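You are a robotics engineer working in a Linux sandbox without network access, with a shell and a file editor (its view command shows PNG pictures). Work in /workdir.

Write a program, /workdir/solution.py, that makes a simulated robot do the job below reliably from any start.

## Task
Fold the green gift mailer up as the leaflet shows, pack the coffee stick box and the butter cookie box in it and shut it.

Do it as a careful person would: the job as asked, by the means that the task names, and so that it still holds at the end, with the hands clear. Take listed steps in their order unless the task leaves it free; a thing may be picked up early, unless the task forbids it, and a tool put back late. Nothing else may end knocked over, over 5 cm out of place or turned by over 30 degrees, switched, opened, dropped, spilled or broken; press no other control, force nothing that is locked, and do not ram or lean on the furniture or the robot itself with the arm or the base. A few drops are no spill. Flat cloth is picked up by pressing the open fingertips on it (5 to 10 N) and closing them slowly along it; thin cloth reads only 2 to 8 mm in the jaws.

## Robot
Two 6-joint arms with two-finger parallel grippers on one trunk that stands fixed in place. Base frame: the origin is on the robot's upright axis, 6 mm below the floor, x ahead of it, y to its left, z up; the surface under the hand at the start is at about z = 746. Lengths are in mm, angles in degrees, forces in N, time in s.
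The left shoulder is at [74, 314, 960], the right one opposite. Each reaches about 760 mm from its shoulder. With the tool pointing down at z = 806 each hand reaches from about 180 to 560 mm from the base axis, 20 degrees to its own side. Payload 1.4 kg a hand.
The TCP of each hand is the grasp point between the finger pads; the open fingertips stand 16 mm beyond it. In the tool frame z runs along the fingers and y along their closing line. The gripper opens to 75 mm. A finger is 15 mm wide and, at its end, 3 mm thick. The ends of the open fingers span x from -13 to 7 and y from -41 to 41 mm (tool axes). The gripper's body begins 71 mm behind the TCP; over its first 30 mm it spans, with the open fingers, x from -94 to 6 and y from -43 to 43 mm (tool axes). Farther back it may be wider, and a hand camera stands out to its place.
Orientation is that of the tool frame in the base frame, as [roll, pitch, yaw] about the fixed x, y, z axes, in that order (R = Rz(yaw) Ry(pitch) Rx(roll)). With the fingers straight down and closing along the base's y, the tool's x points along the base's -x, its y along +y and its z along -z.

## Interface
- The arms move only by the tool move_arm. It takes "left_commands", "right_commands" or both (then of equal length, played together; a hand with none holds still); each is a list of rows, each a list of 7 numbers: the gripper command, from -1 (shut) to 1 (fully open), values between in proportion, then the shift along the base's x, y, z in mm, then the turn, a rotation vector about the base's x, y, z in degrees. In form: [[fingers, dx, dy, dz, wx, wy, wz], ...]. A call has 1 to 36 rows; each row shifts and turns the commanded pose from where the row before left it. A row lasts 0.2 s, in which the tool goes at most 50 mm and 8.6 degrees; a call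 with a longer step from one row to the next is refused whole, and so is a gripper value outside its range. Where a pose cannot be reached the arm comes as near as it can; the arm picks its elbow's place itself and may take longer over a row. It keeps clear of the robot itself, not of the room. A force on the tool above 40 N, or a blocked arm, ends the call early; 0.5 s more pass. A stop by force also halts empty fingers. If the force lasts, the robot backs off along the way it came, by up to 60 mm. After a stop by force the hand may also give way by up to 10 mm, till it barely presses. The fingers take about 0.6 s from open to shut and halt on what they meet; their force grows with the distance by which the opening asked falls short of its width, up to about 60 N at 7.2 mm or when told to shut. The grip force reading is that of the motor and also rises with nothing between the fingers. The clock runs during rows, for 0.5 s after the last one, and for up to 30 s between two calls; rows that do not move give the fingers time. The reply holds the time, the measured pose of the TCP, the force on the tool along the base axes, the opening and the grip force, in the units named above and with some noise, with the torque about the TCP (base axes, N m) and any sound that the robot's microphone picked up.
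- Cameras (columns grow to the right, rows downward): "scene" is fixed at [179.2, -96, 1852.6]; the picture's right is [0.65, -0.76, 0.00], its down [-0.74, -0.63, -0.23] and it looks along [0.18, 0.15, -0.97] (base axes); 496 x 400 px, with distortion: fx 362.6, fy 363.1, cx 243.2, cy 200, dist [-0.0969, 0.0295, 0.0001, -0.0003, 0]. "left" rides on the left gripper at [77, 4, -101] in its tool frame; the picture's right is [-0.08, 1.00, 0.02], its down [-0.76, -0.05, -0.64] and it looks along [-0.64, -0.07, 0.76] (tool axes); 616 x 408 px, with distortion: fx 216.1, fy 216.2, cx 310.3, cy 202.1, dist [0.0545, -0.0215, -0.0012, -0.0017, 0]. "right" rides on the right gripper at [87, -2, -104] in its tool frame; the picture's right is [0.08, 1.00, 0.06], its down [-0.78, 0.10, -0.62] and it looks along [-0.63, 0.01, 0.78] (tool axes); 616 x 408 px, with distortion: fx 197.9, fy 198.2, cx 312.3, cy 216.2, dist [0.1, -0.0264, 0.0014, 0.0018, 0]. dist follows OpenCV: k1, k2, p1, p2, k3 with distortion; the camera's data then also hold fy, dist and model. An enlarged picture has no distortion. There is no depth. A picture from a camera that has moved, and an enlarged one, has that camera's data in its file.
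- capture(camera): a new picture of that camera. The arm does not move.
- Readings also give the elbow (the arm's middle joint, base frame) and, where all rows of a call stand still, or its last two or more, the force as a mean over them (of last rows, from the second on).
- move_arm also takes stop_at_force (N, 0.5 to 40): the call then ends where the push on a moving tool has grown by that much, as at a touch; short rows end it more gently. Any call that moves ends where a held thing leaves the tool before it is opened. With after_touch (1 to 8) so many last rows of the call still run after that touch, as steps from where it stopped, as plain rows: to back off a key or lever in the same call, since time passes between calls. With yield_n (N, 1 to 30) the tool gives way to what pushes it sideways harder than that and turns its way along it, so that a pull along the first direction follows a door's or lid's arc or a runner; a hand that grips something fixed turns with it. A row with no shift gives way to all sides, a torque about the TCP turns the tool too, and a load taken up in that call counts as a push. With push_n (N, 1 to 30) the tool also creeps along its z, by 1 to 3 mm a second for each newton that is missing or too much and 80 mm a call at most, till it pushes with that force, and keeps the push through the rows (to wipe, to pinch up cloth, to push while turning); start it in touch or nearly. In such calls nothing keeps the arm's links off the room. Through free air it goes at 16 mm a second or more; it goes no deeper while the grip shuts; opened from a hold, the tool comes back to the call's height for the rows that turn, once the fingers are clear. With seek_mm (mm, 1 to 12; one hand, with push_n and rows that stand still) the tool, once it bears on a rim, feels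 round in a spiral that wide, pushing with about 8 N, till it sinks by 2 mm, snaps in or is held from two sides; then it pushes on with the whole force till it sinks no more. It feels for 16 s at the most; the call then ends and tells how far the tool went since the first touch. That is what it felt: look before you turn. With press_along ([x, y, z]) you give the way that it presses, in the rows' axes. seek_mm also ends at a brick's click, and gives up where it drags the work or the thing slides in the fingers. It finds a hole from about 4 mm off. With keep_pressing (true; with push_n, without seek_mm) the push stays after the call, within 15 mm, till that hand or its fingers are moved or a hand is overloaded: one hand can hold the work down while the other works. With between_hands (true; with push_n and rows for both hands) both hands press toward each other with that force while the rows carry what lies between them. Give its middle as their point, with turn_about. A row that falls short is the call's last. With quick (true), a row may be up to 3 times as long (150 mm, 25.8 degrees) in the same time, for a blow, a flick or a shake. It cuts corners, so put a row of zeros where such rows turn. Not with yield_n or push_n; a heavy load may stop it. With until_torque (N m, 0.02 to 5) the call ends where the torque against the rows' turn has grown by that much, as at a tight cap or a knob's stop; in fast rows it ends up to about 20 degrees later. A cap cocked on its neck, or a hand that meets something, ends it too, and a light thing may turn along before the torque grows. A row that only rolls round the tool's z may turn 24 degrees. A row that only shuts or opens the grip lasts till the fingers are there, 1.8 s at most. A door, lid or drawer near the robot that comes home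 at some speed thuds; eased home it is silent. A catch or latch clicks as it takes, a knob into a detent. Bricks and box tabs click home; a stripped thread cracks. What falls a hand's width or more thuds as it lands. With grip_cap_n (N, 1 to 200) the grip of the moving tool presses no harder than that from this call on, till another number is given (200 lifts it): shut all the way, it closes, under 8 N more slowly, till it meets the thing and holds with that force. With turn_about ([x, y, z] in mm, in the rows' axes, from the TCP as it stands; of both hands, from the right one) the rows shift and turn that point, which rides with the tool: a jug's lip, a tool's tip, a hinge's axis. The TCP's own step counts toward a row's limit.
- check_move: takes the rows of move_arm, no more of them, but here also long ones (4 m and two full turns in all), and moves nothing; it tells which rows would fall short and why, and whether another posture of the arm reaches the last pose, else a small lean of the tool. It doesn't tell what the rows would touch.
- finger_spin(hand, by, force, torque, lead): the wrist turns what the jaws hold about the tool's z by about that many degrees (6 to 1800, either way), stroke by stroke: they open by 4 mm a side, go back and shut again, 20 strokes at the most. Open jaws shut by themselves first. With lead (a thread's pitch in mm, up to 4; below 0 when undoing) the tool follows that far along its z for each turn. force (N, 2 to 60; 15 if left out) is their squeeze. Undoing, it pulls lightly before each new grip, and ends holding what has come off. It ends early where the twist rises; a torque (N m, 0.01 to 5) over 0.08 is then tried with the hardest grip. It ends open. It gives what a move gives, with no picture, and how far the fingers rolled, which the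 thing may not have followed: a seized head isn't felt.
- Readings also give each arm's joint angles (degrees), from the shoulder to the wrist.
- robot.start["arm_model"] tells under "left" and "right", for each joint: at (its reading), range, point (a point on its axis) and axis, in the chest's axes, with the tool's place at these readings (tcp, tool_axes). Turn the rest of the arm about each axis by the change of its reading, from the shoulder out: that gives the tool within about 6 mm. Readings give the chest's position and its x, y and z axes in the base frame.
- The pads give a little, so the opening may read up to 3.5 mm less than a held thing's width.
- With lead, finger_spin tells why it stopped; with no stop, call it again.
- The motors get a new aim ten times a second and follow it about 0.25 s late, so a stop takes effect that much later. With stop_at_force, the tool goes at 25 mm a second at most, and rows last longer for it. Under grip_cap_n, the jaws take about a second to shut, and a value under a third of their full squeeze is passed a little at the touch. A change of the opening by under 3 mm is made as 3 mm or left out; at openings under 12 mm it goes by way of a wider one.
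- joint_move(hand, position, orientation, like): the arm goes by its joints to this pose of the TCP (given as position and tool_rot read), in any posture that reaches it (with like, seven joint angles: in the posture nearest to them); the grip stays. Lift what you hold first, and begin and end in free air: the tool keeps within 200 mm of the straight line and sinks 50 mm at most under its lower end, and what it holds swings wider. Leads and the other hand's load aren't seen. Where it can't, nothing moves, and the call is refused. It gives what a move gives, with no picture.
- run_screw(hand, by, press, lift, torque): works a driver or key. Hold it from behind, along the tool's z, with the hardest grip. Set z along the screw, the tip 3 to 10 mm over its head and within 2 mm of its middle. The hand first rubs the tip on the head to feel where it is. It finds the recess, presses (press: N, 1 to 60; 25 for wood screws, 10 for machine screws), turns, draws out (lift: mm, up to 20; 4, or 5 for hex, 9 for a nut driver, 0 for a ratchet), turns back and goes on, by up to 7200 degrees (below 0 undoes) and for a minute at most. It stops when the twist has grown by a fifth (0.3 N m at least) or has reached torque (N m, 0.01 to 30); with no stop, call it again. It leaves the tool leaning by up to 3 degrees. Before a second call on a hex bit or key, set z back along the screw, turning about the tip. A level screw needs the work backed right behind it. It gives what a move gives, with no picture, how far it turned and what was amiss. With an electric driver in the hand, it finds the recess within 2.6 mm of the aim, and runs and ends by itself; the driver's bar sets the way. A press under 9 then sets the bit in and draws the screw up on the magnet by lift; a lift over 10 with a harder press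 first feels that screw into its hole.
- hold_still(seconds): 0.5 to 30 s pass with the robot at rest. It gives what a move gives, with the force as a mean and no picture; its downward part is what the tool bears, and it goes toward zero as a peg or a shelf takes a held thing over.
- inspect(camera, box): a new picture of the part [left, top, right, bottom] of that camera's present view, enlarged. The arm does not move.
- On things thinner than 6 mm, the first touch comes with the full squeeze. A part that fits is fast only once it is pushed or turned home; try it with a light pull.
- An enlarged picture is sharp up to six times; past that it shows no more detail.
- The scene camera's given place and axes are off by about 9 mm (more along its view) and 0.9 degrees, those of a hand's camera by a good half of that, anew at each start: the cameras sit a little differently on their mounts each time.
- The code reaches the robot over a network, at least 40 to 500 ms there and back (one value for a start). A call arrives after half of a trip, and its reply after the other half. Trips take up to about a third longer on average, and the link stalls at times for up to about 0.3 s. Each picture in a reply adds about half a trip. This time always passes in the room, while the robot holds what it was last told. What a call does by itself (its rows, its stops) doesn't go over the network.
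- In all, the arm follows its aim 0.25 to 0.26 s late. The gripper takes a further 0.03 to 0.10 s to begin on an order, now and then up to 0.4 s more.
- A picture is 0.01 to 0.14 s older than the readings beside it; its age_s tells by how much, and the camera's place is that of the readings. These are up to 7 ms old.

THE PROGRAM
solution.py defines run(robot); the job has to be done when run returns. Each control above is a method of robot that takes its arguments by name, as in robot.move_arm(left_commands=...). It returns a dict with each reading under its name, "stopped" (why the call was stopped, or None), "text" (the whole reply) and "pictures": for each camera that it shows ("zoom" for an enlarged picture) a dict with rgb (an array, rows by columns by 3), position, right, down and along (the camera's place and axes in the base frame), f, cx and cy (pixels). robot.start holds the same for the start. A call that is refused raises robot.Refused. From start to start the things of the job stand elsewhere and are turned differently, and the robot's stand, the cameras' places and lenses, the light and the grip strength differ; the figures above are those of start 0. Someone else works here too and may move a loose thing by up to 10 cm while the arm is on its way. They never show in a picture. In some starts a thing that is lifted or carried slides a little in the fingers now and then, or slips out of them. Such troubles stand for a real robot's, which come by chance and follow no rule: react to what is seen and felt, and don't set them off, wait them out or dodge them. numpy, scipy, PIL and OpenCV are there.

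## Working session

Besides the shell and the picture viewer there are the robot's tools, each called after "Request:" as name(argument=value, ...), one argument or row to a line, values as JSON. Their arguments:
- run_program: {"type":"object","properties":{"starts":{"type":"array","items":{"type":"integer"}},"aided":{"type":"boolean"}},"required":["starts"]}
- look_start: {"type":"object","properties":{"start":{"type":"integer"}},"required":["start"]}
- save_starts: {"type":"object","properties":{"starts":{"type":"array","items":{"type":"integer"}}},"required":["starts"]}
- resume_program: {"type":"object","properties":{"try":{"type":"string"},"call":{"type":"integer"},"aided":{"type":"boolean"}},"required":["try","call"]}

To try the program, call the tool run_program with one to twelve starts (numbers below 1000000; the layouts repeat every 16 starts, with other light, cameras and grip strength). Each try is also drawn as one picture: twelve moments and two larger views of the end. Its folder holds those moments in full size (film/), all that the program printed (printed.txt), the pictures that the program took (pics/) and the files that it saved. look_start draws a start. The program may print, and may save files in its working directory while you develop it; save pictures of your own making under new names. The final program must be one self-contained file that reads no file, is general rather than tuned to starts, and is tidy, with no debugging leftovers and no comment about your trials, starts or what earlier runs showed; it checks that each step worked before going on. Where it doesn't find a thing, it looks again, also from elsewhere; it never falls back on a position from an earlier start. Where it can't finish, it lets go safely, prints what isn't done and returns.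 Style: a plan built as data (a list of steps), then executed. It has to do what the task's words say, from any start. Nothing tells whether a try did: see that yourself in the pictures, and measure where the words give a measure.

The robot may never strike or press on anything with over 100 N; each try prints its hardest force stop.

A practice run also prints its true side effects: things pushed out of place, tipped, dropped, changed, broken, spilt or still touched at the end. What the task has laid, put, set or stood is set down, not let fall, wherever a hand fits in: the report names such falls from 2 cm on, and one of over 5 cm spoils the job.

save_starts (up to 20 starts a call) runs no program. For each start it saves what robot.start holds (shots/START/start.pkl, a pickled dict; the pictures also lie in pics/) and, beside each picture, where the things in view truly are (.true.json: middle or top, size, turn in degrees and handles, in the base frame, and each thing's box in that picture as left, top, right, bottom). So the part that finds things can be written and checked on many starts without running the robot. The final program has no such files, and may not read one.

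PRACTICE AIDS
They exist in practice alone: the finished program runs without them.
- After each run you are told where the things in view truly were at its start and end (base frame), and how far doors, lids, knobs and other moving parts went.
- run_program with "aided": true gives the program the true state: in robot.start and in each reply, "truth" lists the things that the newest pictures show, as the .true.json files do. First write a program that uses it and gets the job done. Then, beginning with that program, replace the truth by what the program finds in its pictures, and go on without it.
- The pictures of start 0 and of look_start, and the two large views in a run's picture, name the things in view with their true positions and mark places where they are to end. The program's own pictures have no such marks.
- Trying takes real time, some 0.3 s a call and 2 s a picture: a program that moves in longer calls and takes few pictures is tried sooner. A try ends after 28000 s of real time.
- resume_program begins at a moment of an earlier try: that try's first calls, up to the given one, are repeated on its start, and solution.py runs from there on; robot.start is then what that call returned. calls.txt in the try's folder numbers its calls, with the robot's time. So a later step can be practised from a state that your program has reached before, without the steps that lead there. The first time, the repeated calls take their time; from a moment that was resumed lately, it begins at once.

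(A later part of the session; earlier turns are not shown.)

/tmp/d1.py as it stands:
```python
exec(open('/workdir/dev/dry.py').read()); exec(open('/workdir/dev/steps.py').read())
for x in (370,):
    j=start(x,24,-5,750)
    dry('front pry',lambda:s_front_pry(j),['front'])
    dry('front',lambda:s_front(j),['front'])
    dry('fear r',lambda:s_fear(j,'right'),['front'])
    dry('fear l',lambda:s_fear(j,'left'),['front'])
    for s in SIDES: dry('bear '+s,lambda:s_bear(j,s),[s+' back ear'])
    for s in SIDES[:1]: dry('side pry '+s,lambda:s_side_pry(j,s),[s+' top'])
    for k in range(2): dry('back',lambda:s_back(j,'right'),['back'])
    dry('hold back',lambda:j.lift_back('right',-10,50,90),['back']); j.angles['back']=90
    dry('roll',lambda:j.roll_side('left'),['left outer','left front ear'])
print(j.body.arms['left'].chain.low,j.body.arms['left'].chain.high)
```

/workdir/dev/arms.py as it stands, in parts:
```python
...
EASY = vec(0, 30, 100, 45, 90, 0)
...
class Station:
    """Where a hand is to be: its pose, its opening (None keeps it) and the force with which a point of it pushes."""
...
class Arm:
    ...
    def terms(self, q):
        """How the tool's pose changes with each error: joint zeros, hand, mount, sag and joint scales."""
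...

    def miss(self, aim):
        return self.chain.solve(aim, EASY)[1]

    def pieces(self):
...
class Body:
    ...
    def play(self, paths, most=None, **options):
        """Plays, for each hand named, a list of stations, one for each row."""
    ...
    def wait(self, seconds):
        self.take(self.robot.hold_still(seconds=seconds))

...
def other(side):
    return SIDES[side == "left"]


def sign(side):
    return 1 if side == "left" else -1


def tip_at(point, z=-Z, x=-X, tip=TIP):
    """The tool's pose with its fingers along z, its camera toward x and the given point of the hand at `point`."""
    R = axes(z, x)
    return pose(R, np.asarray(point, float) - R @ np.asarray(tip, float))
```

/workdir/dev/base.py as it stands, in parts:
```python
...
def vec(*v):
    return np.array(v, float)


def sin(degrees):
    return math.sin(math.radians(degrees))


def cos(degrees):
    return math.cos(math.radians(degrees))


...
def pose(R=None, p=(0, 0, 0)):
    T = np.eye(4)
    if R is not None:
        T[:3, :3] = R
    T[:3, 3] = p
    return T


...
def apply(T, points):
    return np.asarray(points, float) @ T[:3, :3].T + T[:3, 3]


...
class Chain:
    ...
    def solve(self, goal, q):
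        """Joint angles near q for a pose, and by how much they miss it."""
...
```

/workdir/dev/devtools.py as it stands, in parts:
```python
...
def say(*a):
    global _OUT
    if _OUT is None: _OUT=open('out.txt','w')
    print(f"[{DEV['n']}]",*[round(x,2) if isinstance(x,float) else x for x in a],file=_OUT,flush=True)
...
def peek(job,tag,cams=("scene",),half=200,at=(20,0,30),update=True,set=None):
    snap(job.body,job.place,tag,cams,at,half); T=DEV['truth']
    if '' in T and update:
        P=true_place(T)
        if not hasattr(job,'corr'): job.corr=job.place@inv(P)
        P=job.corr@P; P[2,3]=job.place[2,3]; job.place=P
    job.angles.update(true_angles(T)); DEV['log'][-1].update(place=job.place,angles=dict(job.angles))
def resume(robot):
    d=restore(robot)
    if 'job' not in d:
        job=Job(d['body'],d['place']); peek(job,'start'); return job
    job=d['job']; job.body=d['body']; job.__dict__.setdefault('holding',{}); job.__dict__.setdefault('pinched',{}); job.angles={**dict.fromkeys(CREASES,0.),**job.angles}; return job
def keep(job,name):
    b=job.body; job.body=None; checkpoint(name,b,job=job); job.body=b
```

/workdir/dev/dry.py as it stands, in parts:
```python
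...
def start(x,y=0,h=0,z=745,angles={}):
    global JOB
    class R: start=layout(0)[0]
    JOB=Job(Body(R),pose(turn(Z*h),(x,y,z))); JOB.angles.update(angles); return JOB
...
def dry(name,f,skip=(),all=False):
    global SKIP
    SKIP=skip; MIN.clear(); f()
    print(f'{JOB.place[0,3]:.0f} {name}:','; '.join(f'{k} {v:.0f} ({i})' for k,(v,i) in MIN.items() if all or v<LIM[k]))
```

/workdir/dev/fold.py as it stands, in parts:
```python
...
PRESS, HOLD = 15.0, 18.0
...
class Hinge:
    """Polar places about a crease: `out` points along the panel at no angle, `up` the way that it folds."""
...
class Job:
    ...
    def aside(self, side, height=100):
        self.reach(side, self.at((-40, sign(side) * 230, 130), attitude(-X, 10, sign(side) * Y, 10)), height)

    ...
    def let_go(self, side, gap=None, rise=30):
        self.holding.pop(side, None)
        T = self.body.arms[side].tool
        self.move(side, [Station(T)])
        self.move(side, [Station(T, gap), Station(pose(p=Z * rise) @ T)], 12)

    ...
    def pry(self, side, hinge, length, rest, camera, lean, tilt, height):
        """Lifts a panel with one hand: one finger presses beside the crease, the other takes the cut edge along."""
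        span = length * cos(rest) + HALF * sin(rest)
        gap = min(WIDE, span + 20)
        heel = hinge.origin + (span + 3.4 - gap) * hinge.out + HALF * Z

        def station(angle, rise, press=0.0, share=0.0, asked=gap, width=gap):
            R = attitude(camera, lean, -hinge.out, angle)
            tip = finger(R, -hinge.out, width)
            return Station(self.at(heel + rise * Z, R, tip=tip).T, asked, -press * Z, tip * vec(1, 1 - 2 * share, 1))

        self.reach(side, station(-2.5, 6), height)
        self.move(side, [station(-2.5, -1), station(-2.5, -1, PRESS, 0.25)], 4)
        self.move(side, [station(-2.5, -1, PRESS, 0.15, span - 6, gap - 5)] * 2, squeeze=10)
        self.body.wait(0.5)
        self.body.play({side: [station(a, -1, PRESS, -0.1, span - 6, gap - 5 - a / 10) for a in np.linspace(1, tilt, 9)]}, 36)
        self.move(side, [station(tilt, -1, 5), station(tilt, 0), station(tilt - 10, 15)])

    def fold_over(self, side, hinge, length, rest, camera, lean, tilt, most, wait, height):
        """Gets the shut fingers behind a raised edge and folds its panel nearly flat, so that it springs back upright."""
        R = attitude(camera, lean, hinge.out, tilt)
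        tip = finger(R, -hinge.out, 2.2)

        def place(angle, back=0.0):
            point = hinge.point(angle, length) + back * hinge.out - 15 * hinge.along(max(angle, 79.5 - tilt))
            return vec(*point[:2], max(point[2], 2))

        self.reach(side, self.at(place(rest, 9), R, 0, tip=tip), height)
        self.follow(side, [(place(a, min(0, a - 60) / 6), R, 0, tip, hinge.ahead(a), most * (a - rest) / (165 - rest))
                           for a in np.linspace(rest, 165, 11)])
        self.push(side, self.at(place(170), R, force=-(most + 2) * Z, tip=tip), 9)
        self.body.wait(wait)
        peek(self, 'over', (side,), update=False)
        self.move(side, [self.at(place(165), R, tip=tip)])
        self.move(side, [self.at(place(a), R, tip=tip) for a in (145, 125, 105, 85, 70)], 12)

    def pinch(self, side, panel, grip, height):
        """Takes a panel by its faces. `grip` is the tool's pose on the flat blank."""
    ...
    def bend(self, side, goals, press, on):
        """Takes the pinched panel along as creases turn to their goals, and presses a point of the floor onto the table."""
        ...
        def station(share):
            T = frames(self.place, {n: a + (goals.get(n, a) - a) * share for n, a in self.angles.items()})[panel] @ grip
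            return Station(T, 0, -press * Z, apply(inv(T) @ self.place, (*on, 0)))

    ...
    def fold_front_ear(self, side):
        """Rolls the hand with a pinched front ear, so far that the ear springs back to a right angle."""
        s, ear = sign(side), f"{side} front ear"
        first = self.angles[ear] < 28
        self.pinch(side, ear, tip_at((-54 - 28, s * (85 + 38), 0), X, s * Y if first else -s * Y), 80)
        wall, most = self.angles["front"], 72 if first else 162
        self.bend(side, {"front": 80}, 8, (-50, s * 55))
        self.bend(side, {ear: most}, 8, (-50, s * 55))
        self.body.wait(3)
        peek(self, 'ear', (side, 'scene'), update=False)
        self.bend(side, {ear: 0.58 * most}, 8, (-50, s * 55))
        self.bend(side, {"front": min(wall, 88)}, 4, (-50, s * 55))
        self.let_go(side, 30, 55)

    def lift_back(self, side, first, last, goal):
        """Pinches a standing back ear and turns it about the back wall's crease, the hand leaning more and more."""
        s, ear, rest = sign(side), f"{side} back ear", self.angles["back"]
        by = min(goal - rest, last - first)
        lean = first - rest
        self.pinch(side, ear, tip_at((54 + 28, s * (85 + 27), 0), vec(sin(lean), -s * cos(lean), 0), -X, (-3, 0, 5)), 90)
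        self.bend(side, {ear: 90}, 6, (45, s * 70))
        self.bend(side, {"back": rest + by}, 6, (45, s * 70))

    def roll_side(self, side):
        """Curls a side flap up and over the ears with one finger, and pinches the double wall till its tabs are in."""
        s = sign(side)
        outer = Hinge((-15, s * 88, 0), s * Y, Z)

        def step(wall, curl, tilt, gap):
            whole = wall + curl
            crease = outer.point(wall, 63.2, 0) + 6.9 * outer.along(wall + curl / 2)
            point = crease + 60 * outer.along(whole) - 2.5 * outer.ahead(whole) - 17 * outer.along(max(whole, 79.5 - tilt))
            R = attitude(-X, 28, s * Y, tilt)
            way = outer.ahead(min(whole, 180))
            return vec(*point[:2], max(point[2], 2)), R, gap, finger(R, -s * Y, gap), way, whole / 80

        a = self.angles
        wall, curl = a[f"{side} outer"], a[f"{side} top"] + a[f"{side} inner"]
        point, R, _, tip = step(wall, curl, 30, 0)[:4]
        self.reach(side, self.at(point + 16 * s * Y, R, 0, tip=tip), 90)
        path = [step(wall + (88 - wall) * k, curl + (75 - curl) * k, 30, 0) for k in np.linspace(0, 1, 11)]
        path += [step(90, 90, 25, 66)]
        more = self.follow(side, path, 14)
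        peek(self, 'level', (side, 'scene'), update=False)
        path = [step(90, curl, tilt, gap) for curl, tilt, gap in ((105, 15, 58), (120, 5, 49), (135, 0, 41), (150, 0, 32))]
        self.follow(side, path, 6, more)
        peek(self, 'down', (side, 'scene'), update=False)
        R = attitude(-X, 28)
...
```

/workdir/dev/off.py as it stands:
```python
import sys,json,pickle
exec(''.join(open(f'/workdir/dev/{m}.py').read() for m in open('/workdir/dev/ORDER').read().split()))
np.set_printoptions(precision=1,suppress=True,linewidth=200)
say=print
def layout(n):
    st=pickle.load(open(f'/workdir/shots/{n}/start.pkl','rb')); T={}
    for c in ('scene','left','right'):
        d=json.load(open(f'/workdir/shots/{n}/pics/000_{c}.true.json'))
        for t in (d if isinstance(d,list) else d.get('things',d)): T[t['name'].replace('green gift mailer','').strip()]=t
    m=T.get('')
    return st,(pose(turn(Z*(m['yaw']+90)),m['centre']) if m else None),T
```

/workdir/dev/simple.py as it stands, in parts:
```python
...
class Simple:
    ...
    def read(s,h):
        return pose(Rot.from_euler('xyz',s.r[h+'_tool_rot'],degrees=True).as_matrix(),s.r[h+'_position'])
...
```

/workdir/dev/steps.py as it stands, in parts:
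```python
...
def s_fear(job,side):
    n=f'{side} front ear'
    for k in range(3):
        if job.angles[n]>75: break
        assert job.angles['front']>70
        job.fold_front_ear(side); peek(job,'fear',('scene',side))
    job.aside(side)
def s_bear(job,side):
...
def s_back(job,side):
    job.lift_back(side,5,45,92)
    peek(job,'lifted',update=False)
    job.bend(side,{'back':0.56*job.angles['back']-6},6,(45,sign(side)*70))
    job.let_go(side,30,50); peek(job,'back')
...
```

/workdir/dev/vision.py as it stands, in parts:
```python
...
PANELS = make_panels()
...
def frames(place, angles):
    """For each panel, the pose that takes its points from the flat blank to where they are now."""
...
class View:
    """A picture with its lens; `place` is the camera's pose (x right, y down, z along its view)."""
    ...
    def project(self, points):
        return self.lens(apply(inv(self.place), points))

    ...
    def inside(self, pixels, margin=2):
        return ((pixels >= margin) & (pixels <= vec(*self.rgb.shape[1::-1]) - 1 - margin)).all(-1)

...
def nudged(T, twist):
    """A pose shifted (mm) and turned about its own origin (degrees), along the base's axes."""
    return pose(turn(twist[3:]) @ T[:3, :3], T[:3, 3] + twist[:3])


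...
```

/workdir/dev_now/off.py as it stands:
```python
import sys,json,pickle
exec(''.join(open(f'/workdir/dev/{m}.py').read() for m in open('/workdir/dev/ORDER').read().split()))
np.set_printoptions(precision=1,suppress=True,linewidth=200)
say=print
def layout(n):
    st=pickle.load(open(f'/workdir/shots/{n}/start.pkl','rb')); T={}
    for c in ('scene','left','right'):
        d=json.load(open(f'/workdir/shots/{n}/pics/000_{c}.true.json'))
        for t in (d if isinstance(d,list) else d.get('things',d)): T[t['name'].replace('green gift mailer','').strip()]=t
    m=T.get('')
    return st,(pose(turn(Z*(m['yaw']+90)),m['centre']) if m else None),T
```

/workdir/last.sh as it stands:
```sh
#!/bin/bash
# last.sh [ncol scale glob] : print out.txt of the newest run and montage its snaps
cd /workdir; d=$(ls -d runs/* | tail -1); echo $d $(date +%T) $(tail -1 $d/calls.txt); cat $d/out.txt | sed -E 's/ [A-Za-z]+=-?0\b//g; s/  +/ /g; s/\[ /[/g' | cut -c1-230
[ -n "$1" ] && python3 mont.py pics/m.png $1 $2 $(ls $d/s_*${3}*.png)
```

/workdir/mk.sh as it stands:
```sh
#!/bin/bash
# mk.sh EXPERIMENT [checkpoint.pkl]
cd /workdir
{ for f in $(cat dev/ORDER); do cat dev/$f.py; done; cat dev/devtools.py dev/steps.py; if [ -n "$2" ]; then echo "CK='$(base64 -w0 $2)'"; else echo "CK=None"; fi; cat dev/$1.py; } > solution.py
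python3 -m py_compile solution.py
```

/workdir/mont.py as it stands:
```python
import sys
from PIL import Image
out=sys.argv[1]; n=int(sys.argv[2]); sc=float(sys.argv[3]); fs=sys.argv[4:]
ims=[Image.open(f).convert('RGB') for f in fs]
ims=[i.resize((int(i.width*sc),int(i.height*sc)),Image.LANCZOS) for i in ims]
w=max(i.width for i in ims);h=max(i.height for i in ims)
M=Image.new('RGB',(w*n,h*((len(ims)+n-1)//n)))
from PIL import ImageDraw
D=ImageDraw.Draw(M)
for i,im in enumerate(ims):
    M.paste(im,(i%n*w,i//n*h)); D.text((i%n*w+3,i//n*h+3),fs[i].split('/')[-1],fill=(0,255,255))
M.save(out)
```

```bash
cd /workdir && python3 - <<'EOF'
s=open('dev/fold.py').read()
s=s.replace('''        first = self.angles[ear] < 28
        self.pinch(side, ear, tip_at((-54 - 28, s * (85 + 38), 0), X, s * Y if first else -s * Y), 80)
        wall, most = self.angles["front"], 72 if first else 162
''','''        wall, arm = self.angles["front"], self.body.arms[side]

        def possible(grip, angle):
            return arm.reaches(frames(self.place, {"front": 84, ear: angle})[ear] @ grip)

        grips = [tip_at((-54 - 28, s * (85 + 38), 0), X, way * Y) for way in (-s, s)]
        grip = grips[0] if possible(grips[0], self.angles[ear]) else grips[1]
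        most = max(angle for angle in range(42, 163, 4) if possible(grip, angle))
        self.pinch(side, ear, grip, 80)
''')
open('dev/fold.py','w').write(s)
s=open('dev/arms.py').read()
s=s.replace('''    def miss(self, aim):
        return self.chain.solve(aim, EASY)[1]
''','''    def reaches(self, T, margin=3):
        q, _ = self.chain.solve(T, EASY)
        q, miss = self.chain.solve(nudged(T, -self.terms(q) @ self.errors), q)
        return miss < 0.5 and (q > self.chain.low + margin).all() and (q < self.chain.high - margin).all()
''')
open('dev/arms.py','w').write(s)
EOF
python3 /tmp/d1.py | grep fear
cat > dev/e8.py <<'EOF'
def main(robot):
    job=resume(robot)
    job.aside('right'); job.let_go('left'); job.aside('left')
    job.pry('right',Hinge((12,-151.2,0),-Y,Z),67,0,-X,20,30,80); peek(job,'pried',('right',))
    s_fear(job,'right'); assert job.angles['right front ear']>60
    s_fear(job,'left'); keep(job,'fears')
    s_bear(job,'left'); keep(job,'ears')
EOF
./mk.sh e8 runs/030_start15/ck_front.pkl
```

```text
370 fear r: 
370 fear l: 
```

Request:
resume_program(
  try="030_start15",
  call=242,
  aided=true,
)

```text
start 15: the program ran to its end; ended at 509 s after 196 calls; force stops 0; side effects: none; picture: runs/032_start15/film.png
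truly, at the start (base frame, mm): green gift mailer middle [372.0, 36.0, 750.0], turned -97.0 degrees; coffee stick box middle [484.0, 309.0, 758.0], turned -63.0 degrees; green gift mailer inside top [376.0, 35.0, 752.0], turned -97.0 degrees; butter cookie box middle [377.0, -385.0, 758.0], turned -45.0 degrees; green gift mailer right wall top middle [353.0, -118.0, 750.0], turned to 0.0 degrees (shut 90.0, open 0.0); green gift mailer right outer wall middle [357.0, -83.0, 750.0], turned to -0.0 degrees (shut 90.0, open 0.0); green gift mailer right front ear middle [275.0, -62.0, 750.0], turned to -0.0 degrees (shut 90.0, open 0.0); green gift mailer right inner wall middle [349.0, -152.0, 750.0], turned to 0.0 degrees (shut 90.0, open 0.0); green gift mailer right back ear middle [442.0, -83.0, 750.0], turned to 0.0 degrees (shut 90.0, open 0.0); green gift mailer front wall middle [287.0, 46.0, 750.0], turned to 0.0 degrees (shut 90.0, open 0.0); green gift mailer back wall middle [457.0, 25.0, 750.0], turned to -0.0 degrees (shut 90.0, open 0.0); green gift mailer right lid wing middle [528.0, -84.0, 750.0], turned to 0.0 degrees (shut 90.0, open 0.0); green gift mailer left front ear middle [302.0, 154.0, 750.0], turned to -0.0 degrees (shut 90.0, open 0.0); green gift mailer lid middle [540.0, 15.0, 750.0], turned to -0.0 degrees (shut 90.0, open 0.0); green gift mailer left outer wall middle [386.0, 155.0, 750.0], turned to -0.0 degrees (shut 90.0, open 0.0); green gift mailer left inner wall middle [395.0, 223.0, 750.0], turned to 0.0 degrees (shut 90.0, open 0.0)
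truly, at the end (base frame, mm): green gift mailer middle [348.0, 23.0, 750.0], turned -95.0 degrees; coffee stick box middle [484.0, 309.0, 758.0], turned -63.0 degrees; green gift mailer inside top [352.0, 22.0, 752.0], turned -95.0 degrees; butter cookie box middle [377.0, -385.0, 758.0], turned -45.0 degrees; green gift mailer left inner wall middle [364.0, 210.0, 758.0], turned to 13.5 degrees (shut 90.0, open 0.0); green gift mailer right inner wall middle [333.0, -166.0, 752.0], turned to 1.0 degrees (shut 90.0, open 0.0); green gift mailer left wall top middle [361.0, 177.0, 751.0], turned to 0.3 degrees (shut 90.0, open 0.0); green gift mailer right wall top middle [336.0, -132.0, 750.0], turned to 0.7 degrees (shut 90.0, open 0.0); green gift mailer left front ear middle [324.0, 110.0, 781.0], turned to 89.3 degrees (shut 90.0, open 0.0); green gift mailer right front ear middle [310.0, -60.0, 781.0], turned to 88.6 degrees (shut 90.0, open 0.0); green gift mailer left outer wall middle [358.0, 142.0, 750.0], turned to 0.2 degrees (shut 90.0, open 0.0); green gift mailer right outer wall middle [339.0, -97.0, 750.0], turned to 0.1 degrees (shut 90.0, open 0.0); green gift mailer left back ear middle [441.0, 124.0, 756.0], turned to 13.1 degrees (shut 90.0, open 0.0); green gift mailer right back ear middle [426.0, -64.0, 774.0], turned to 101.4 degrees (shut 90.0, open 0.0); green gift mailer front wall middle [293.0, 27.0, 781.0], turned to 87.5 degrees (shut 90.0, open 0.0); green gift mailer right lid wing middle [509.0, -91.0, 751.0], turned to 0.6 degrees (shut 90.0, open 0.0)
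truly, parts that move: green gift mailer right wall top turns from 90 (shut) to 0 (open) degrees: 0 at the start, 0 to 0.8 on the way, 0.7 at the end; green gift mailer right outer wall turns from 90 (shut) to 0 (open) degrees: -0 at the start, -0 to 0.7 on the way, 0.1 at the end; green gift mailer right front ear turns from 90 (shut) to 0 (open) degrees: -0 at the start, -33.5 to 156.6 on the way, 88.6 at the end; green gift mailer right inner wall turns from 90 (shut) to 0 (open) degrees: 0 at the start, 0 to 1 on the way, 1 at the end; green gift mailer right back ear turns from 90 (shut) to 0 (open) degrees: 0 at the start, 0 to 101.5 on the way, 101.4 at the end; green gift mailer front wall turns from 90 (shut) to 0 (open) degrees: 0 at the start, 0 to 88.5 on the way, 87.5 at the end; green gift mailer back wall turns from 90 (shut) to 0 (open) degrees: -0 at the start, -0 to 0.1 on the way, -0 at the end; green gift mailer right lid wing turns from 90 (shut) to 0 (open) degrees: 0 at the start, 0 to 0.6 on the way, 0.6 at the end
```

```bash
cd /workdir && ./last.sh 6 0.4
```

```text
runs/032_start15 15:37:46 438 509.1 s inspect
[26] SNAP pried [368.0, 22.0, 750.0] -95.0 0 front=88 Lfe=-34 Lbe=9 Linner=14 Rfe=-34 Rbe=102 Rtop=1 Rinner=1
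[36] pinched 2.1
[43] SNAP ear [366.0, 24.0, 750.0] -95.0 0 front=80 Lfe=-34 Linner=14 Rfe=73 Rbe=102 Router=1 Rtop=1 Rinner=1
[51] SNAP fear [366.0, 24.0, 750.0] -95.0 0 front=88 Lfe=-34 Linner=14 Rfe=40 Rbe=102 Router=1 Rtop=1 Rinner=1
[60] pinched 2.1
[67] SNAP ear [358.0, 29.0, 750.0] -90.0 0 front=82 Lfe=-33 Lbe=9 Linner=14 Rfe=157 Rbe=102 Router=1 Rtop=1 Rinner=1
[75] SNAP fear [358.0, 29.0, 750.0] -90.0 0 front=88 Lfe=-33 Lbe=9 Linner=14 Rfe=89 Rbe=102 Rtop=1 Rinner=1
[91] pinched 2.1
[98] SNAP ear [357.0, 29.0, 750.0] -90.0 0 front=80 Lfe=65 Lbe=9 Linner=14 Rfe=89 Rtop=1 Rinner=1
[106] SNAP fear [357.0, 29.0, 750.0] -90.0 0 front=88 Lfe=34 Lbe=9 Linner=14 Rfe=89 Rtop=1 Rinner=1
[115] pinched 2.1
[122] SNAP ear [349.0, 26.0, 750.0] -95.0 0 front=81 Lfe=155 Lbe=9 Linner=14 Rfe=89 Rbe=102 Rtop=1 Rinner=1
[130] SNAP fear [349.0, 26.0, 750.0] -95.0 0 front=88 Lfe=89 Lbe=9 Linner=14 Rfe=89 Rbe=102 Rtop=1 Rinner=1
[135] CHECKPOINT fears call 135 time 443.6 real 214
[151] SNAP pried [348.0, 23.0, 750.0] -95.0 0 front=88 Lfe=89 Lbe=24 Linner=14 Rbe=101 Rtop=1 Rinner=1
[166] fol [76. 117. 5.8] [-0.4 1.1 1. ] 0.5 [-4.1 0.4 1.8] 0.0 [40.3 -26.2 1.8]
[167] fol [76. 113.5 16.3] [-0.4 -1. -2.7] 0.77 [0.8 0.3 -1.7] 0.0 [40.7 -26.3 1.8]
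[168] fol [76. 107.5 25.1] [1.3 -3.2 -1.4] 1.32 [-3.3 -0.7 0.2] 0.0 [41.2 -26.4 1.8]
[169] fol [76. 100.2 30.8] [0.3 -5.1 -0.6] 1.47 [0.8 0.3 -1.7] 0.0 [40.9 -25.4 1.9]
[170] fol [76. 92.2 33.6] [-1.8 -4.7 -2.6] 1.31 [1. 0.3 -0.9] 0.0 [40.8 -25.4 1.9]
[171] fol [76. 83.8 34.3] [-2.1 -4.1 -1.3] 1.13 [-2.2 1.4 0.4] 0.0 [40.7 -25.1 2. ]
[172] fol [76. 75.5 33. ] [-2.2 -2.4 -0.3] 0.86 [-4.3 1.1 2. ] 0.0 [41.1 -25.8 1.9]
[173] fol [76. 67.7 29.7] [-2.5 -1.2 -0.1] 0.77 [-2.4 1.5 0.3] 0.0 [40.3 -25.6 1.7]
[174] fol [76. 61. 24.6] [-2.7 -0.2 -1.3] 0.87 [-1.5 0.5 -0.3] 0.0 [40.8 -25.6 1.9]
[175] fol [76. 55.8 18. ] [-2.8 0.4 -1.6] 0.89 [-0.2 1. 1.1] 0.0 [40.6 -25.6 1.8]
[176] fol [76. 52.3 10.3] [-2. 0.6 -1.5] 0.85 [-1.3 -0. 1.1] 0.0 [40.9 -25.8 1.8]
[179] SNAP over [348.0, 23.0, 750.0] -95.0 0 front=88 Lfe=89 Lbe=13 Rfe=89 Rbe=101 Rtop=1
[196] SNAP bear [348.0, 23.0, 750.0] -95.0 0 front=88 Lfe=89 Lbe=13 Linner=14 Rfe=89 Rbe=101 Rtop=1 Rinner=1 Rwing=1
[196] CHECKPOINT ears call 196 time 508.9 real 286
[196] END real 286
```

```bash
cd /workdir; cat > /tmp/ov.py <<'EOF'
# overlay the model on logged pictures: ov.py RUN tag-index...
exec(open('/workdir/dev/off.py').read())
import glob
L=pickle.load(open(glob.glob(f'/workdir/runs/{sys.argv[1]}*/log.pkl')[0],'rb')); ims=[]
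for e in L:
    if str(e['n']) not in sys.argv[2:]: continue
    for c,pic,place,_ in e['views']:
        v=View(pic); v.place=place; im=(255*(v.rgb/255)**0.7).astype('uint8'); F=frames(e['place'],e['angles'])
        for n,p in PANELS.items():
            for u in v.project(apply(F[n],p.points)):
                if v.inside(u): im[int(u[1]+.5),int(u[0]+.5)]=(255,0,0)
        ims.append(cv2.resize(im,(616,int(616*im.shape[0]/im.shape[1])))[:408])
ims+=[ims[0]*0]*(len(ims)%2)
cv2.imwrite('/workdir/pics/m.png',np.vstack([np.hstack(ims[i:i+2]) for i in range(0,len(ims),2)])[...,::-1])
EOF
cp /tmp/ov.py dev/ov.py; python3 dev/ov.py 032 26 179 67
```

```text
(no output)
```

View /workdir/pics/m.png

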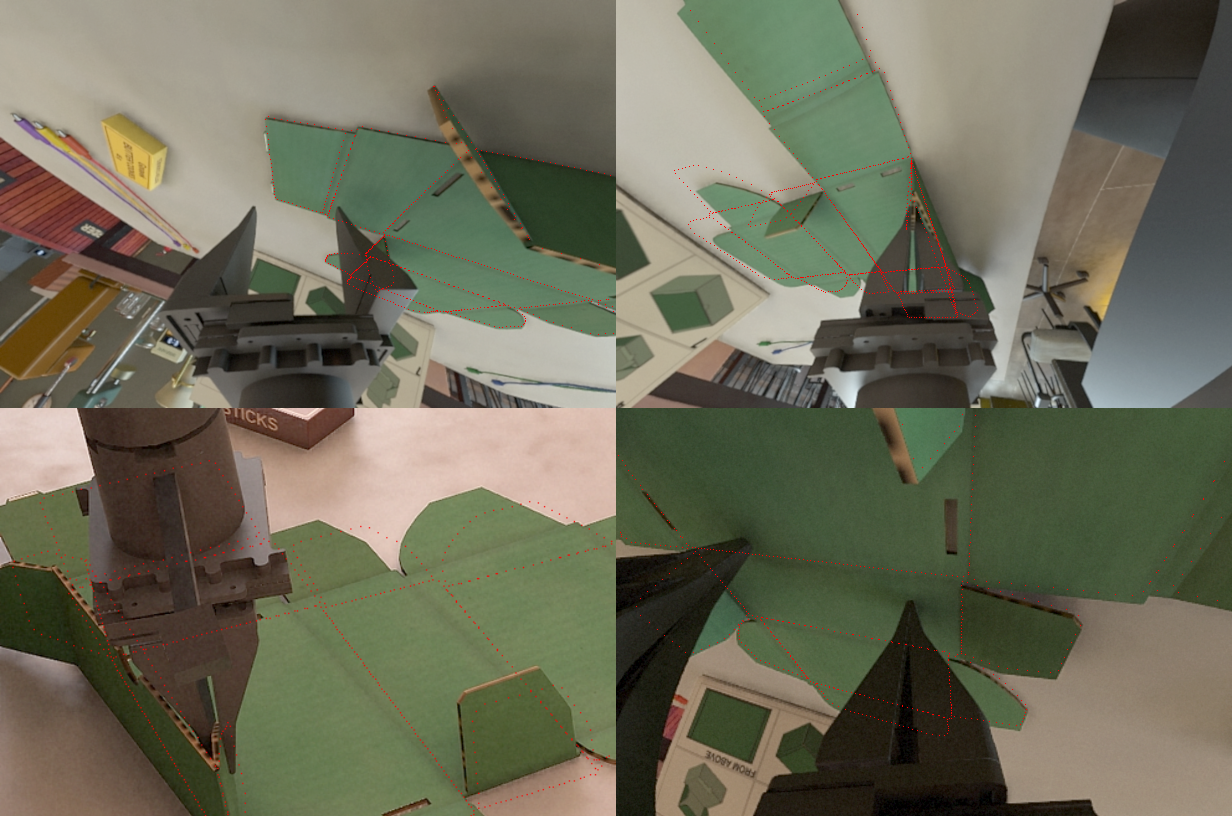

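```bash
cd /workdir && python3 - <<'EOF'
s=open('dev/fold.py').read()
s=s.replace("station(-2.5, 6)","station(-4.5, 8)").replace("station(-2.5, -1)","station(-4.5, 0)").replace("station(-2.5, -1, PRESS","station(-3.5, -1, PRESS")
s=s.replace("        self.body.wait(0.5)\n        self.body.play({side: [station(a, -1","        self.body.wait(0.5)\n        say('  caught', self.body.arms[side].opening - span)\n        self.body.play({side: [station(a, -1")
s=s.replace("place(rest, 9), R, 0","place(rest, 9 + 15 * sin(10 + tilt)), R, 0").replace("place(a, min(0, a - 60) / 6)","place(a)")
s=s.replace("point + 16 * s * Y","point + 20 * s * Y")
open('dev/fold.py','w').write(s)
EOF
cat > dev/e8.py <<'EOF'
def main(robot):
    job=resume(robot)
    job.pry('right',Hinge((12,-158.1,0),-Y,Z),60.1,0,-X,20,33,80); peek(job,'pried',('right',)); job.aside('right')
    s_bear(job,'left'); keep(job,'ears')
    assert job.angles['left back ear']>75
    for k in range(3): s_back(job,'right')
    keep(job,'back')
EOF
./mk.sh e8 runs/032_start15/ck_ears.pkl
```

```text
(no output)
```

Request:
resume_program(
  try="032_start15",
  call=438,
  aided=true,
)

```text
start 15: the program ran to its end; ended at 641 s after 126 calls; force stops 0; side effects: none; picture: runs/033_start15/film.png
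truly, at the start (base frame, mm): green gift mailer middle [372.0, 36.0, 750.0], turned -97.0 degrees; coffee stick box middle [484.0, 309.0, 758.0], turned -63.0 degrees; green gift mailer inside top [376.0, 35.0, 752.0], turned -97.0 degrees; butter cookie box middle [377.0, -385.0, 758.0], turned -45.0 degrees; green gift mailer right wall top middle [353.0, -118.0, 750.0], turned to 0.0 degrees (shut 90.0, open 0.0); green gift mailer right outer wall middle [357.0, -83.0, 750.0], turned to -0.0 degrees (shut 90.0, open 0.0); green gift mailer right front ear middle [275.0, -62.0, 750.0], turned to -0.0 degrees (shut 90.0, open 0.0); green gift mailer right inner wall middle [349.0, -152.0, 750.0], turned to 0.0 degrees (shut 90.0, open 0.0); green gift mailer right back ear middle [442.0, -83.0, 750.0], turned to 0.0 degrees (shut 90.0, open 0.0); green gift mailer front wall middle [287.0, 46.0, 750.0], turned to 0.0 degrees (shut 90.0, open 0.0); green gift mailer back wall middle [457.0, 25.0, 750.0], turned to -0.0 degrees (shut 90.0, open 0.0); green gift mailer right lid wing middle [528.0, -84.0, 750.0], turned to 0.0 degrees (shut 90.0, open 0.0); green gift mailer left front ear middle [302.0, 154.0, 750.0], turned to -0.0 degrees (shut 90.0, open 0.0); green gift mailer lid middle [540.0, 15.0, 750.0], turned to -0.0 degrees (shut 90.0, open 0.0); green gift mailer left outer wall middle [386.0, 155.0, 750.0], turned to -0.0 degrees (shut 90.0, open 0.0); green gift mailer left inner wall middle [395.0, 223.0, 750.0], turned to 0.0 degrees (shut 90.0, open 0.0)
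truly, at the end (base frame, mm): green gift mailer middle [348.0, 16.0, 765.0], turned -93.0 degrees; coffee stick box middle [484.0, 309.0, 758.0], turned -63.0 degrees; green gift mailer inside top [352.0, 16.0, 766.0], turned -93.0 degrees; butter cookie box middle [377.0, -385.0, 758.0], turned -45.0 degrees; green gift mailer right back ear middle [424.0, -74.0, 774.0], turned to 89.1 degrees (shut 90.0, open 0.0); green gift mailer right front ear middle [321.0, -68.0, 804.0], turned to 88.6 degrees (shut 90.0, open 0.0); green gift mailer right outer wall middle [341.0, -104.0, 766.0], turned to 0.8 degrees (shut 90.0, open 0.0); green gift mailer right wall top middle [339.0, -139.0, 766.0], turned to 0.1 degrees (shut 90.0, open 0.0); green gift mailer back wall middle [431.0, 11.0, 750.0], turned to 15.8 degrees (shut 90.0, open 0.0); green gift mailer right lid wing middle [509.0, -94.0, 751.0], turned to 0.5 degrees (shut 90.0, open 0.0); green gift mailer right inner wall middle [337.0, -173.0, 768.0], turned to 1.4 degrees (shut 90.0, open 0.0); green gift mailer left inner wall middle [361.0, 204.0, 773.0], turned to 13.5 degrees (shut 90.0, open 0.0); green gift mailer front wall middle [303.0, 19.0, 811.0], turned to 87.5 degrees (shut 90.0, open 0.0); green gift mailer lid middle [515.0, 6.0, 750.0], turned to 0.2 degrees (shut 90.0, open 0.0); green gift mailer left wall top middle [357.0, 170.0, 766.0], turned to 0.3 degrees (shut 90.0, open 0.0); green gift mailer left back ear middle [435.0, 91.0, 774.0], turned to 100.3 degrees (shut 90.0, open 0.0)
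truly, parts that move: green gift mailer right wall top turns from 90 (shut) to 0 (open) degrees: 0 at the start, 0 to 0.8 on the way, 0.1 at the end; green gift mailer right outer wall turns from 90 (shut) to 0 (open) degrees: -0 at the start, -0 to 3 on the way, 0.8 at the end; green gift mailer right front ear turns from 90 (shut) to 0 (open) degrees: -0 at the start, -33.5 to 156.6 on the way, 88.6 at the end; green gift mailer right inner wall turns from 90 (shut) to 0 (open) degrees: 0 at the start, 0 to 1.6 on the way, 1.4 at the end; green gift mailer right back ear turns from 90 (shut) to 0 (open) degrees: 0 at the start, 0 to 101.5 on the way, 89.1 at the end; green gift mailer front wall turns from 90 (shut) to 0 (open) degrees: 0 at the start, 0 to 88.5 on the way, 87.5 at the end; green gift mailer back wall turns from 90 (shut) to 0 (open) degrees: -0 at the start, -0 to 39.5 on the way, 15.8 at the end; green gift mailer right lid wing turns from 90 (shut) to 0 (open) degrees: 0 at the start, 0 to 0.6 on the way, 0.5 at the end
```

```bash
cd /workdir && ./last.sh 4 0.5
```

```text
runs/033_start15 15:48:37 564 640.5 s inspect
[8] caught 5.4
[13] SNAP pried [348.0, 23.0, 750.0] -95.0 0 front=88 Lfe=89 Linner=14 Rfe=89 Rbe=101 Rinner=1 Rwing=1
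[30] fol [76. 125.7 2. ] [-1.1 3.7 0.5] 0.5 [-1.9 3.7 1.9] 0.0 [39.4 -26.9 1.9]
[31] fol [76. 121.5 9.1] [-1. 7.1 -3.9] 0.92 [-1.1 2.1 -1.1] 0.0 [39.4 -26.8 1.8]
[32] fol [76. 114.2 19.9] [-0.7 8.5 -1. ] 2.28 [-0.8 3.8 0.9] 0.0 [38.7 -25.8 1.9]
[33] fol [76. 104.3 28.4] [-0.5 -6.4 6.4] 3.46 [-0.4 1.8 -0.3] 0.0 [39.1 -25.7 2.1]
[34] fol [76. 96. 32.5] [-1.1 -7.4 3.7] 2.81 [-2.2 1.9 0.1] 0.0 [38.7 -25.6 2. ]
[35] fol [76. 87.1 34.3] [-1.2 -4.8 2.6] 2.18 [1.8 1. -0.7] 0.0 [38.6 -25.7 2. ]
[36] fol [76. 78. 33.6] [-1.6 -2.5 1.8] 1.87 [-1.5 1.4 0.6] 0.0 [38.8 -25.8 2. ]
[37] fol [76. 69.5 30.6] [-2.1 -1.2 1.3] 1.88 [-0.2 2.1 0.3] 0.0 [38.9 -26.1 1.9]
[38] fol [76. 62. 25.5] [-2.2 -1.4 1.8] 2.14 [0.2 1.6 1.8] 0.0 [39.5 -26.3 1.8]
[39] fol [76. 56.1 18.5] [-2.8 -1.6 0.4] 2.57 [-2.2 1.1 3.2] 0.0 [39.5 -26.3 1.8]
[40] fol [76. 52.3 10.3] [-3.3 0.3 -1. ] 2.78 [-2.1 1.1 3. ] 0.0 [39. -25.8 1.9]
[43] SNAP over [348.0, 23.0, 750.0] -95.0 0 front=88 Lfe=89 Lbe=172 Rfe=89 Rbe=101
[62] SNAP bear [348.0, 23.0, 750.0] -95.0 0 front=88 Lfe=89 Lbe=100 Linner=14 Rfe=89 Rbe=101 Rinner=1 Rwing=1
[62] CHECKPOINT ears call 62 time 576.8 real 325
[73] pinched 2.1
[78] SNAP lifted [348.0, 21.0, 750.0] -95.0 0 front=88 back=40 Lbe=100 Linner=14 Rfe=89 Rbe=90 Rinner=1
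[83] SNAP back [349.0, 20.0, 764.0] -94.0 15 front=88 back=15 Lbe=100 Linner=14 Rfe=89 Rbe=90 Rinner=1
[92] pinched 2.1
[97] SNAP lifted [346.0, 18.0, 750.0] -94.0 0 front=88 back=39 Lbe=100 Linner=14 Rfe=89 Rbe=90 Router=1 Rinner=1
[103] SNAP back [349.0, 18.0, 765.0] -94.0 16 front=88 back=15 Lbe=100 Linner=14 Rfe=89 Rbe=90 Router=1 Rinner=1
[115] pinched 2.1
[120] SNAP lifted [345.0, 16.0, 750.0] -93.0 0 front=88 back=39 Lbe=100 Linner=14 Rfe=89 Rbe=90 Router=1 Rinner=1
[126] SNAP back [348.0, 16.0, 765.0] -93.0 16 front=88 back=16 Lbe=100 Linner=14 Rfe=89 Rbe=89 Router=1 Rinner=1
[126] CHECKPOINT back call 126 time 640.4 real 403
[126] END real 403
```

```bash
cd /workdir && python3 - <<'EOF'
s=open('dev/fold.py').read()
a=s.index("    def lift_back("); b=s.index("    def roll_side(")
s=s[:a]+'''    def raise_back(self, last):
        """Raises the back wall hand over hand by its standing ears. The hand `last` is left holding it."""
        for k, side in enumerate((last, other(last), last)):
            s, ear, lean = sign(side), f"{side} back ear", 10 - self.angles["back"]
            self.pinch(side, ear, tip_at((54 + 28, s * (85 + 27), 0), vec(sin(lean), -s * cos(lean), 0), -X, (-3, 0, 5)), 90)
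            self.bend(side, {ear: 90}, 6, (45, s * 70))
            if k:
                self.let_go(other(side), 30, 60)
            self.bend(side, {"back": 30 * (k + 1)}, 8, (45, s * 70))
            peek(self, 'back')

'''+s[b:]
open('dev/fold.py','w').write(s)
EOF
cat > dev/e8.py <<'EOF'
def main(robot):
    job=resume(robot); job.angles['back']=0; job.place=job.place@pose(p=(-2,0,0))
    job.raise_back('right'); job.aside('left'); job.bend('right',{},14,(30,-50)); peek(job,'held'); keep(job,'held')
    job.roll_side('left'); peek(job,'rolled',('scene','left')); keep(job,'rolled')
EOF
cat > /tmp/d2.py <<'EOF'
exec(open('/workdir/dev/dry.py').read()); exec(open('/workdir/dev/steps.py').read())
for x in (346,380):
    j=start(x,16,-3,750,{'front':88,'left front ear':89,'right front ear':89,'left back ear':100,'right back ear':90,'left inner':13})
    dry('back',lambda:j.raise_back('right'),['back'],1)
    dry('aside',lambda:(j.aside('left'),j.bend('right',{},14,(30,-50))),['right back ear'])
    dry('roll',lambda:j.roll_side('left'),['left outer'],1)
EOF
python3 /tmp/d2.py; ./mk.sh e8 runs/033_start15/ck_back.pkl
```

```text
346 back: joint 13 (l:reach/pinch j3); elbow 81 (l:reach/pinch); base 13 (r:bend/raise_back); table 35 (r:bend/raise_back cam); card 0 (r:bend/raise_back cam-front); own 15 (r:reach/pinch fing-right back ear); hands 65 (l:reach/pinch); cmd 79 (l:pinch/raise_back)
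346 aside: base -5 (r:bend); card 0 (l:reach/aside fing-lid)
346 roll: joint 24 (l:push/follow j2); elbow 127 (l:let_go/roll_side); base 11 (l:push/follow); hands 72 (l:push/follow); cmd 105 (l:push/follow); table 21 (l:reach/roll_side fing); card 0 (l:roll_side fing-left front ear); own 11 (l:reach/roll_side fing-left inner)
380 back: joint 13 (l:reach/pinch j3); elbow 70 (l:reach/pinch); base 45 (r:bend/raise_back); table 35 (r:bend/raise_back cam); card 0 (r:bend/raise_back cam-front); own 15 (r:reach/pinch fing-right back ear); hands 65 (l:reach/pinch); cmd 79 (l:reach/pinch)
380 aside: card 0 (l:reach/aside fing-lid)
380 roll: joint 32 (l:push/follow j2); elbow 119 (l:reach/roll_side); base 44 (l:push/follow); hands 72 (l:push/follow); cmd 105 (l:push/follow); table 21 (l:reach/roll_side fing); card 0 (l:roll_side fing-left front ear); own 11 (l:reach/roll_side fing-left inner)
```

```bash
cd /workdir && python3 - <<'EOF'
s=open('dev/fold.py').read()
s=s.replace('''        for k, side in enumerate((last, other(last), last)):
            s, ear, lean = sign(side), f"{side} back ear", 10 - self.angles["back"]''','''        for k, (side, lean, goal) in enumerate(((last, 5, 27), (other(last), 7, 60), (last, 9, 90))):
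            s, ear, lean = sign(side), f"{side} back ear", lean - self.angles["back"]''').replace('{"back": 30 * (k + 1)}','{"back": goal}')
s=s.replace("Station(pose(p=Z * rise) @ T)], 12)","Station(T @ pose(p=-Z * rise))], 12)")
open('dev/fold.py','w').write(s)
EOF
sed -i 's/14,(30,-50)/12,(30,-50)/' dev/e8.py /tmp/d2.py
python3 /tmp/d2.py; ./mk.sh e8 runs/033_start15/ck_back.pkl
```

```text
346 back: joint 13 (l:reach/pinch j3); elbow 75 (r:reach/pinch); base 14 (r:bend/raise_back); table 37 (r:bend/raise_back fing); card 4 (r:bend/raise_back fing-right front ear); own 15 (r:reach/pinch fing-right back ear); hands 66 (l:reach/pinch); cmd 80 (l:reach/pinch)
346 aside: base 2 (r:bend); card 0 (r:bend rail-lid)
346 roll: joint 24 (l:push/follow j2); elbow 127 (l:reach/roll_side); base 10 (l:let_go/roll_side); hands 72 (l:push/follow); cmd 100 (l:push/follow); table 21 (l:reach/roll_side fing); card 0 (l:roll_side fing-left front ear); own 11 (l:reach/roll_side fing-left inner)
380 back: joint 13 (l:reach/pinch j3); elbow 62 (r:reach/pinch); base 46 (r:bend/raise_back); table 37 (r:bend/raise_back fing); card 4 (r:bend/raise_back fing-right front ear); own 15 (r:reach/pinch fing-right back ear); hands 66 (l:reach/pinch); cmd 80 (l:reach/pinch)
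380 aside: card 0 (r:bend rail-lid)
380 roll: joint 32 (l:push/follow j2); elbow 119 (l:reach/roll_side); base 31 (l:let_go/roll_side); hands 72 (l:push/follow); cmd 99 (l:push/follow); table 21 (l:reach/roll_side fing); card 0 (l:roll_side fing-left front ear); own 11 (l:reach/roll_side fing-left inner)
```

```bash
cd /workdir && sed -i 's/(last, 9, 90)/(last, 11, 87)/; s/s \* (85 + 27)/s * (85 + 30)/' dev/fold.py; sed -i 's/12,(30,-50)/10,(30,-50)/' dev/e8.py;  ./mk.sh e8 runs/033_start15/ck_back.pkl
```

```text
(no output)
```

Request:
resume_program(
  try="033_start15",
  call=564,
  aided=true,
)

```text
start 15: the program ran to its end; ended at 727 s after 95 calls; force stops 0; side effects: gift mailer right back ear is still touched; gift mailer right dust is still touched; picture: runs/034_start15/film.png
truly, at the start (base frame, mm): green gift mailer middle [372.0, 36.0, 750.0], turned -97.0 degrees; coffee stick box middle [484.0, 309.0, 758.0], turned -63.0 degrees; green gift mailer inside top [376.0, 35.0, 752.0], turned -97.0 degrees; butter cookie box middle [377.0, -385.0, 758.0], turned -45.0 degrees; green gift mailer right wall top middle [353.0, -118.0, 750.0], turned to 0.0 degrees (shut 90.0, open 0.0); green gift mailer right outer wall middle [357.0, -83.0, 750.0], turned to -0.0 degrees (shut 90.0, open 0.0); green gift mailer right front ear middle [275.0, -62.0, 750.0], turned to -0.0 degrees (shut 90.0, open 0.0); green gift mailer right inner wall middle [349.0, -152.0, 750.0], turned to 0.0 degrees (shut 90.0, open 0.0); green gift mailer right back ear middle [442.0, -83.0, 750.0], turned to 0.0 degrees (shut 90.0, open 0.0); green gift mailer front wall middle [287.0, 46.0, 750.0], turned to 0.0 degrees (shut 90.0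, open 0.0); green gift mailer back wall middle [457.0, 25.0, 750.0], turned to -0.0 degrees (shut 90.0, open 0.0); green gift mailer right lid wing middle [528.0, -84.0, 750.0], turned to 0.0 degrees (shut 90.0, open 0.0); green gift mailer left front ear middle [302.0, 154.0, 750.0], turned to -0.0 degrees (shut 90.0, open 0.0); green gift mailer lid middle [540.0, 15.0, 750.0], turned to -0.0 degrees (shut 90.0, open 0.0); green gift mailer left outer wall middle [386.0, 155.0, 750.0], turned to -0.0 degrees (shut 90.0, open 0.0); green gift mailer left inner wall middle [395.0, 223.0, 750.0], turned to 0.0 degrees (shut 90.0, open 0.0)
truly, at the end (base frame, mm): green gift mailer middle [348.0, 13.0, 750.0], turned -95.0 degrees; coffee stick box middle [484.0, 309.0, 758.0], turned -63.0 degrees; green gift mailer inside top [352.0, 13.0, 752.0], turned -95.0 degrees; butter cookie box middle [377.0, -385.0, 758.0], turned -45.0 degrees; green gift mailer right back ear middle [373.0, -76.0, 782.0], turned to 86.9 degrees (shut 90.0, open 0.0); green gift mailer right outer wall middle [339.0, -107.0, 751.0], turned to 0.6 degrees (shut 90.0, open 0.0); green gift mailer right front ear middle [310.0, -70.0, 781.0], turned to 88.6 degrees (shut 90.0, open 0.0); green gift mailer left inner wall middle [357.0, 123.0, 823.0], turned to 54.6 degrees (shut 90.0, open 0.0); green gift mailer right wall top middle [336.0, -142.0, 751.0], turned to 0.1 degrees (shut 90.0, open 0.0); green gift mailer left front ear middle [324.0, 101.0, 781.0], turned to 88.2 degrees (shut 90.0, open 0.0); green gift mailer back wall middle [404.0, 8.0, 782.0], turned to 87.1 degrees (shut 90.0, open 0.0); green gift mailer right lid wing middle [403.0, -92.0, 866.0], turned to -2.0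 degrees (shut 90.0, open 0.0); green gift mailer front wall middle [293.0, 17.0, 781.0], turned to 87.6 degrees (shut 90.0, open 0.0); green gift mailer left lid wing middle [417.0, 108.0, 866.0], turned to 0.4 degrees (shut 90.0, open 0.0); green gift mailer left wall top middle [359.0, 145.0, 799.0], turned to 37.1 degrees (shut 90.0, open 0.0); green gift mailer left back ear middle [387.0, 96.0, 782.0], turned to 87.8 degrees (shut 90.0, open 0.0)
truly, parts that move: green gift mailer right wall top turns from 90 (shut) to 0 (open) degrees: 0 at the start, 0 to 0.7 on the way, 0.1 at the end; green gift mailer right outer wall turns from 90 (shut) to 0 (open) degrees: -0 at the start, -0 to 3 on the way, 0.6 at the end; green gift mailer right front ear turns from 90 (shut) to 0 (open) degrees: -0 at the start, -0 to 88.6 on the way, 88.6 at the end; green gift mailer right inner wall turns from 90 (shut) to 0 (open) degrees: 0 at the start, 0 to 1.6 on the way, 1.3 at the end; green gift mailer right back ear turns from 90 (shut) to 0 (open) degrees: 0 at the start, 0 to 101.4 on the way, 86.9 at the end; green gift mailer front wall turns from 90 (shut) to 0 (open) degrees: 0 at the start, 0 to 87.6 on the way, 87.6 at the end; green gift mailer back wall turns from 90 (shut) to 0 (open) degrees: -0 at the start, -0 to 87.1 on the way, 87.1 at the end; green gift mailer right lid wing turns from 90 (shut) to 0 (open) degrees: 0 at the start, -2 to 0.6 on the way, -2 at the end
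```

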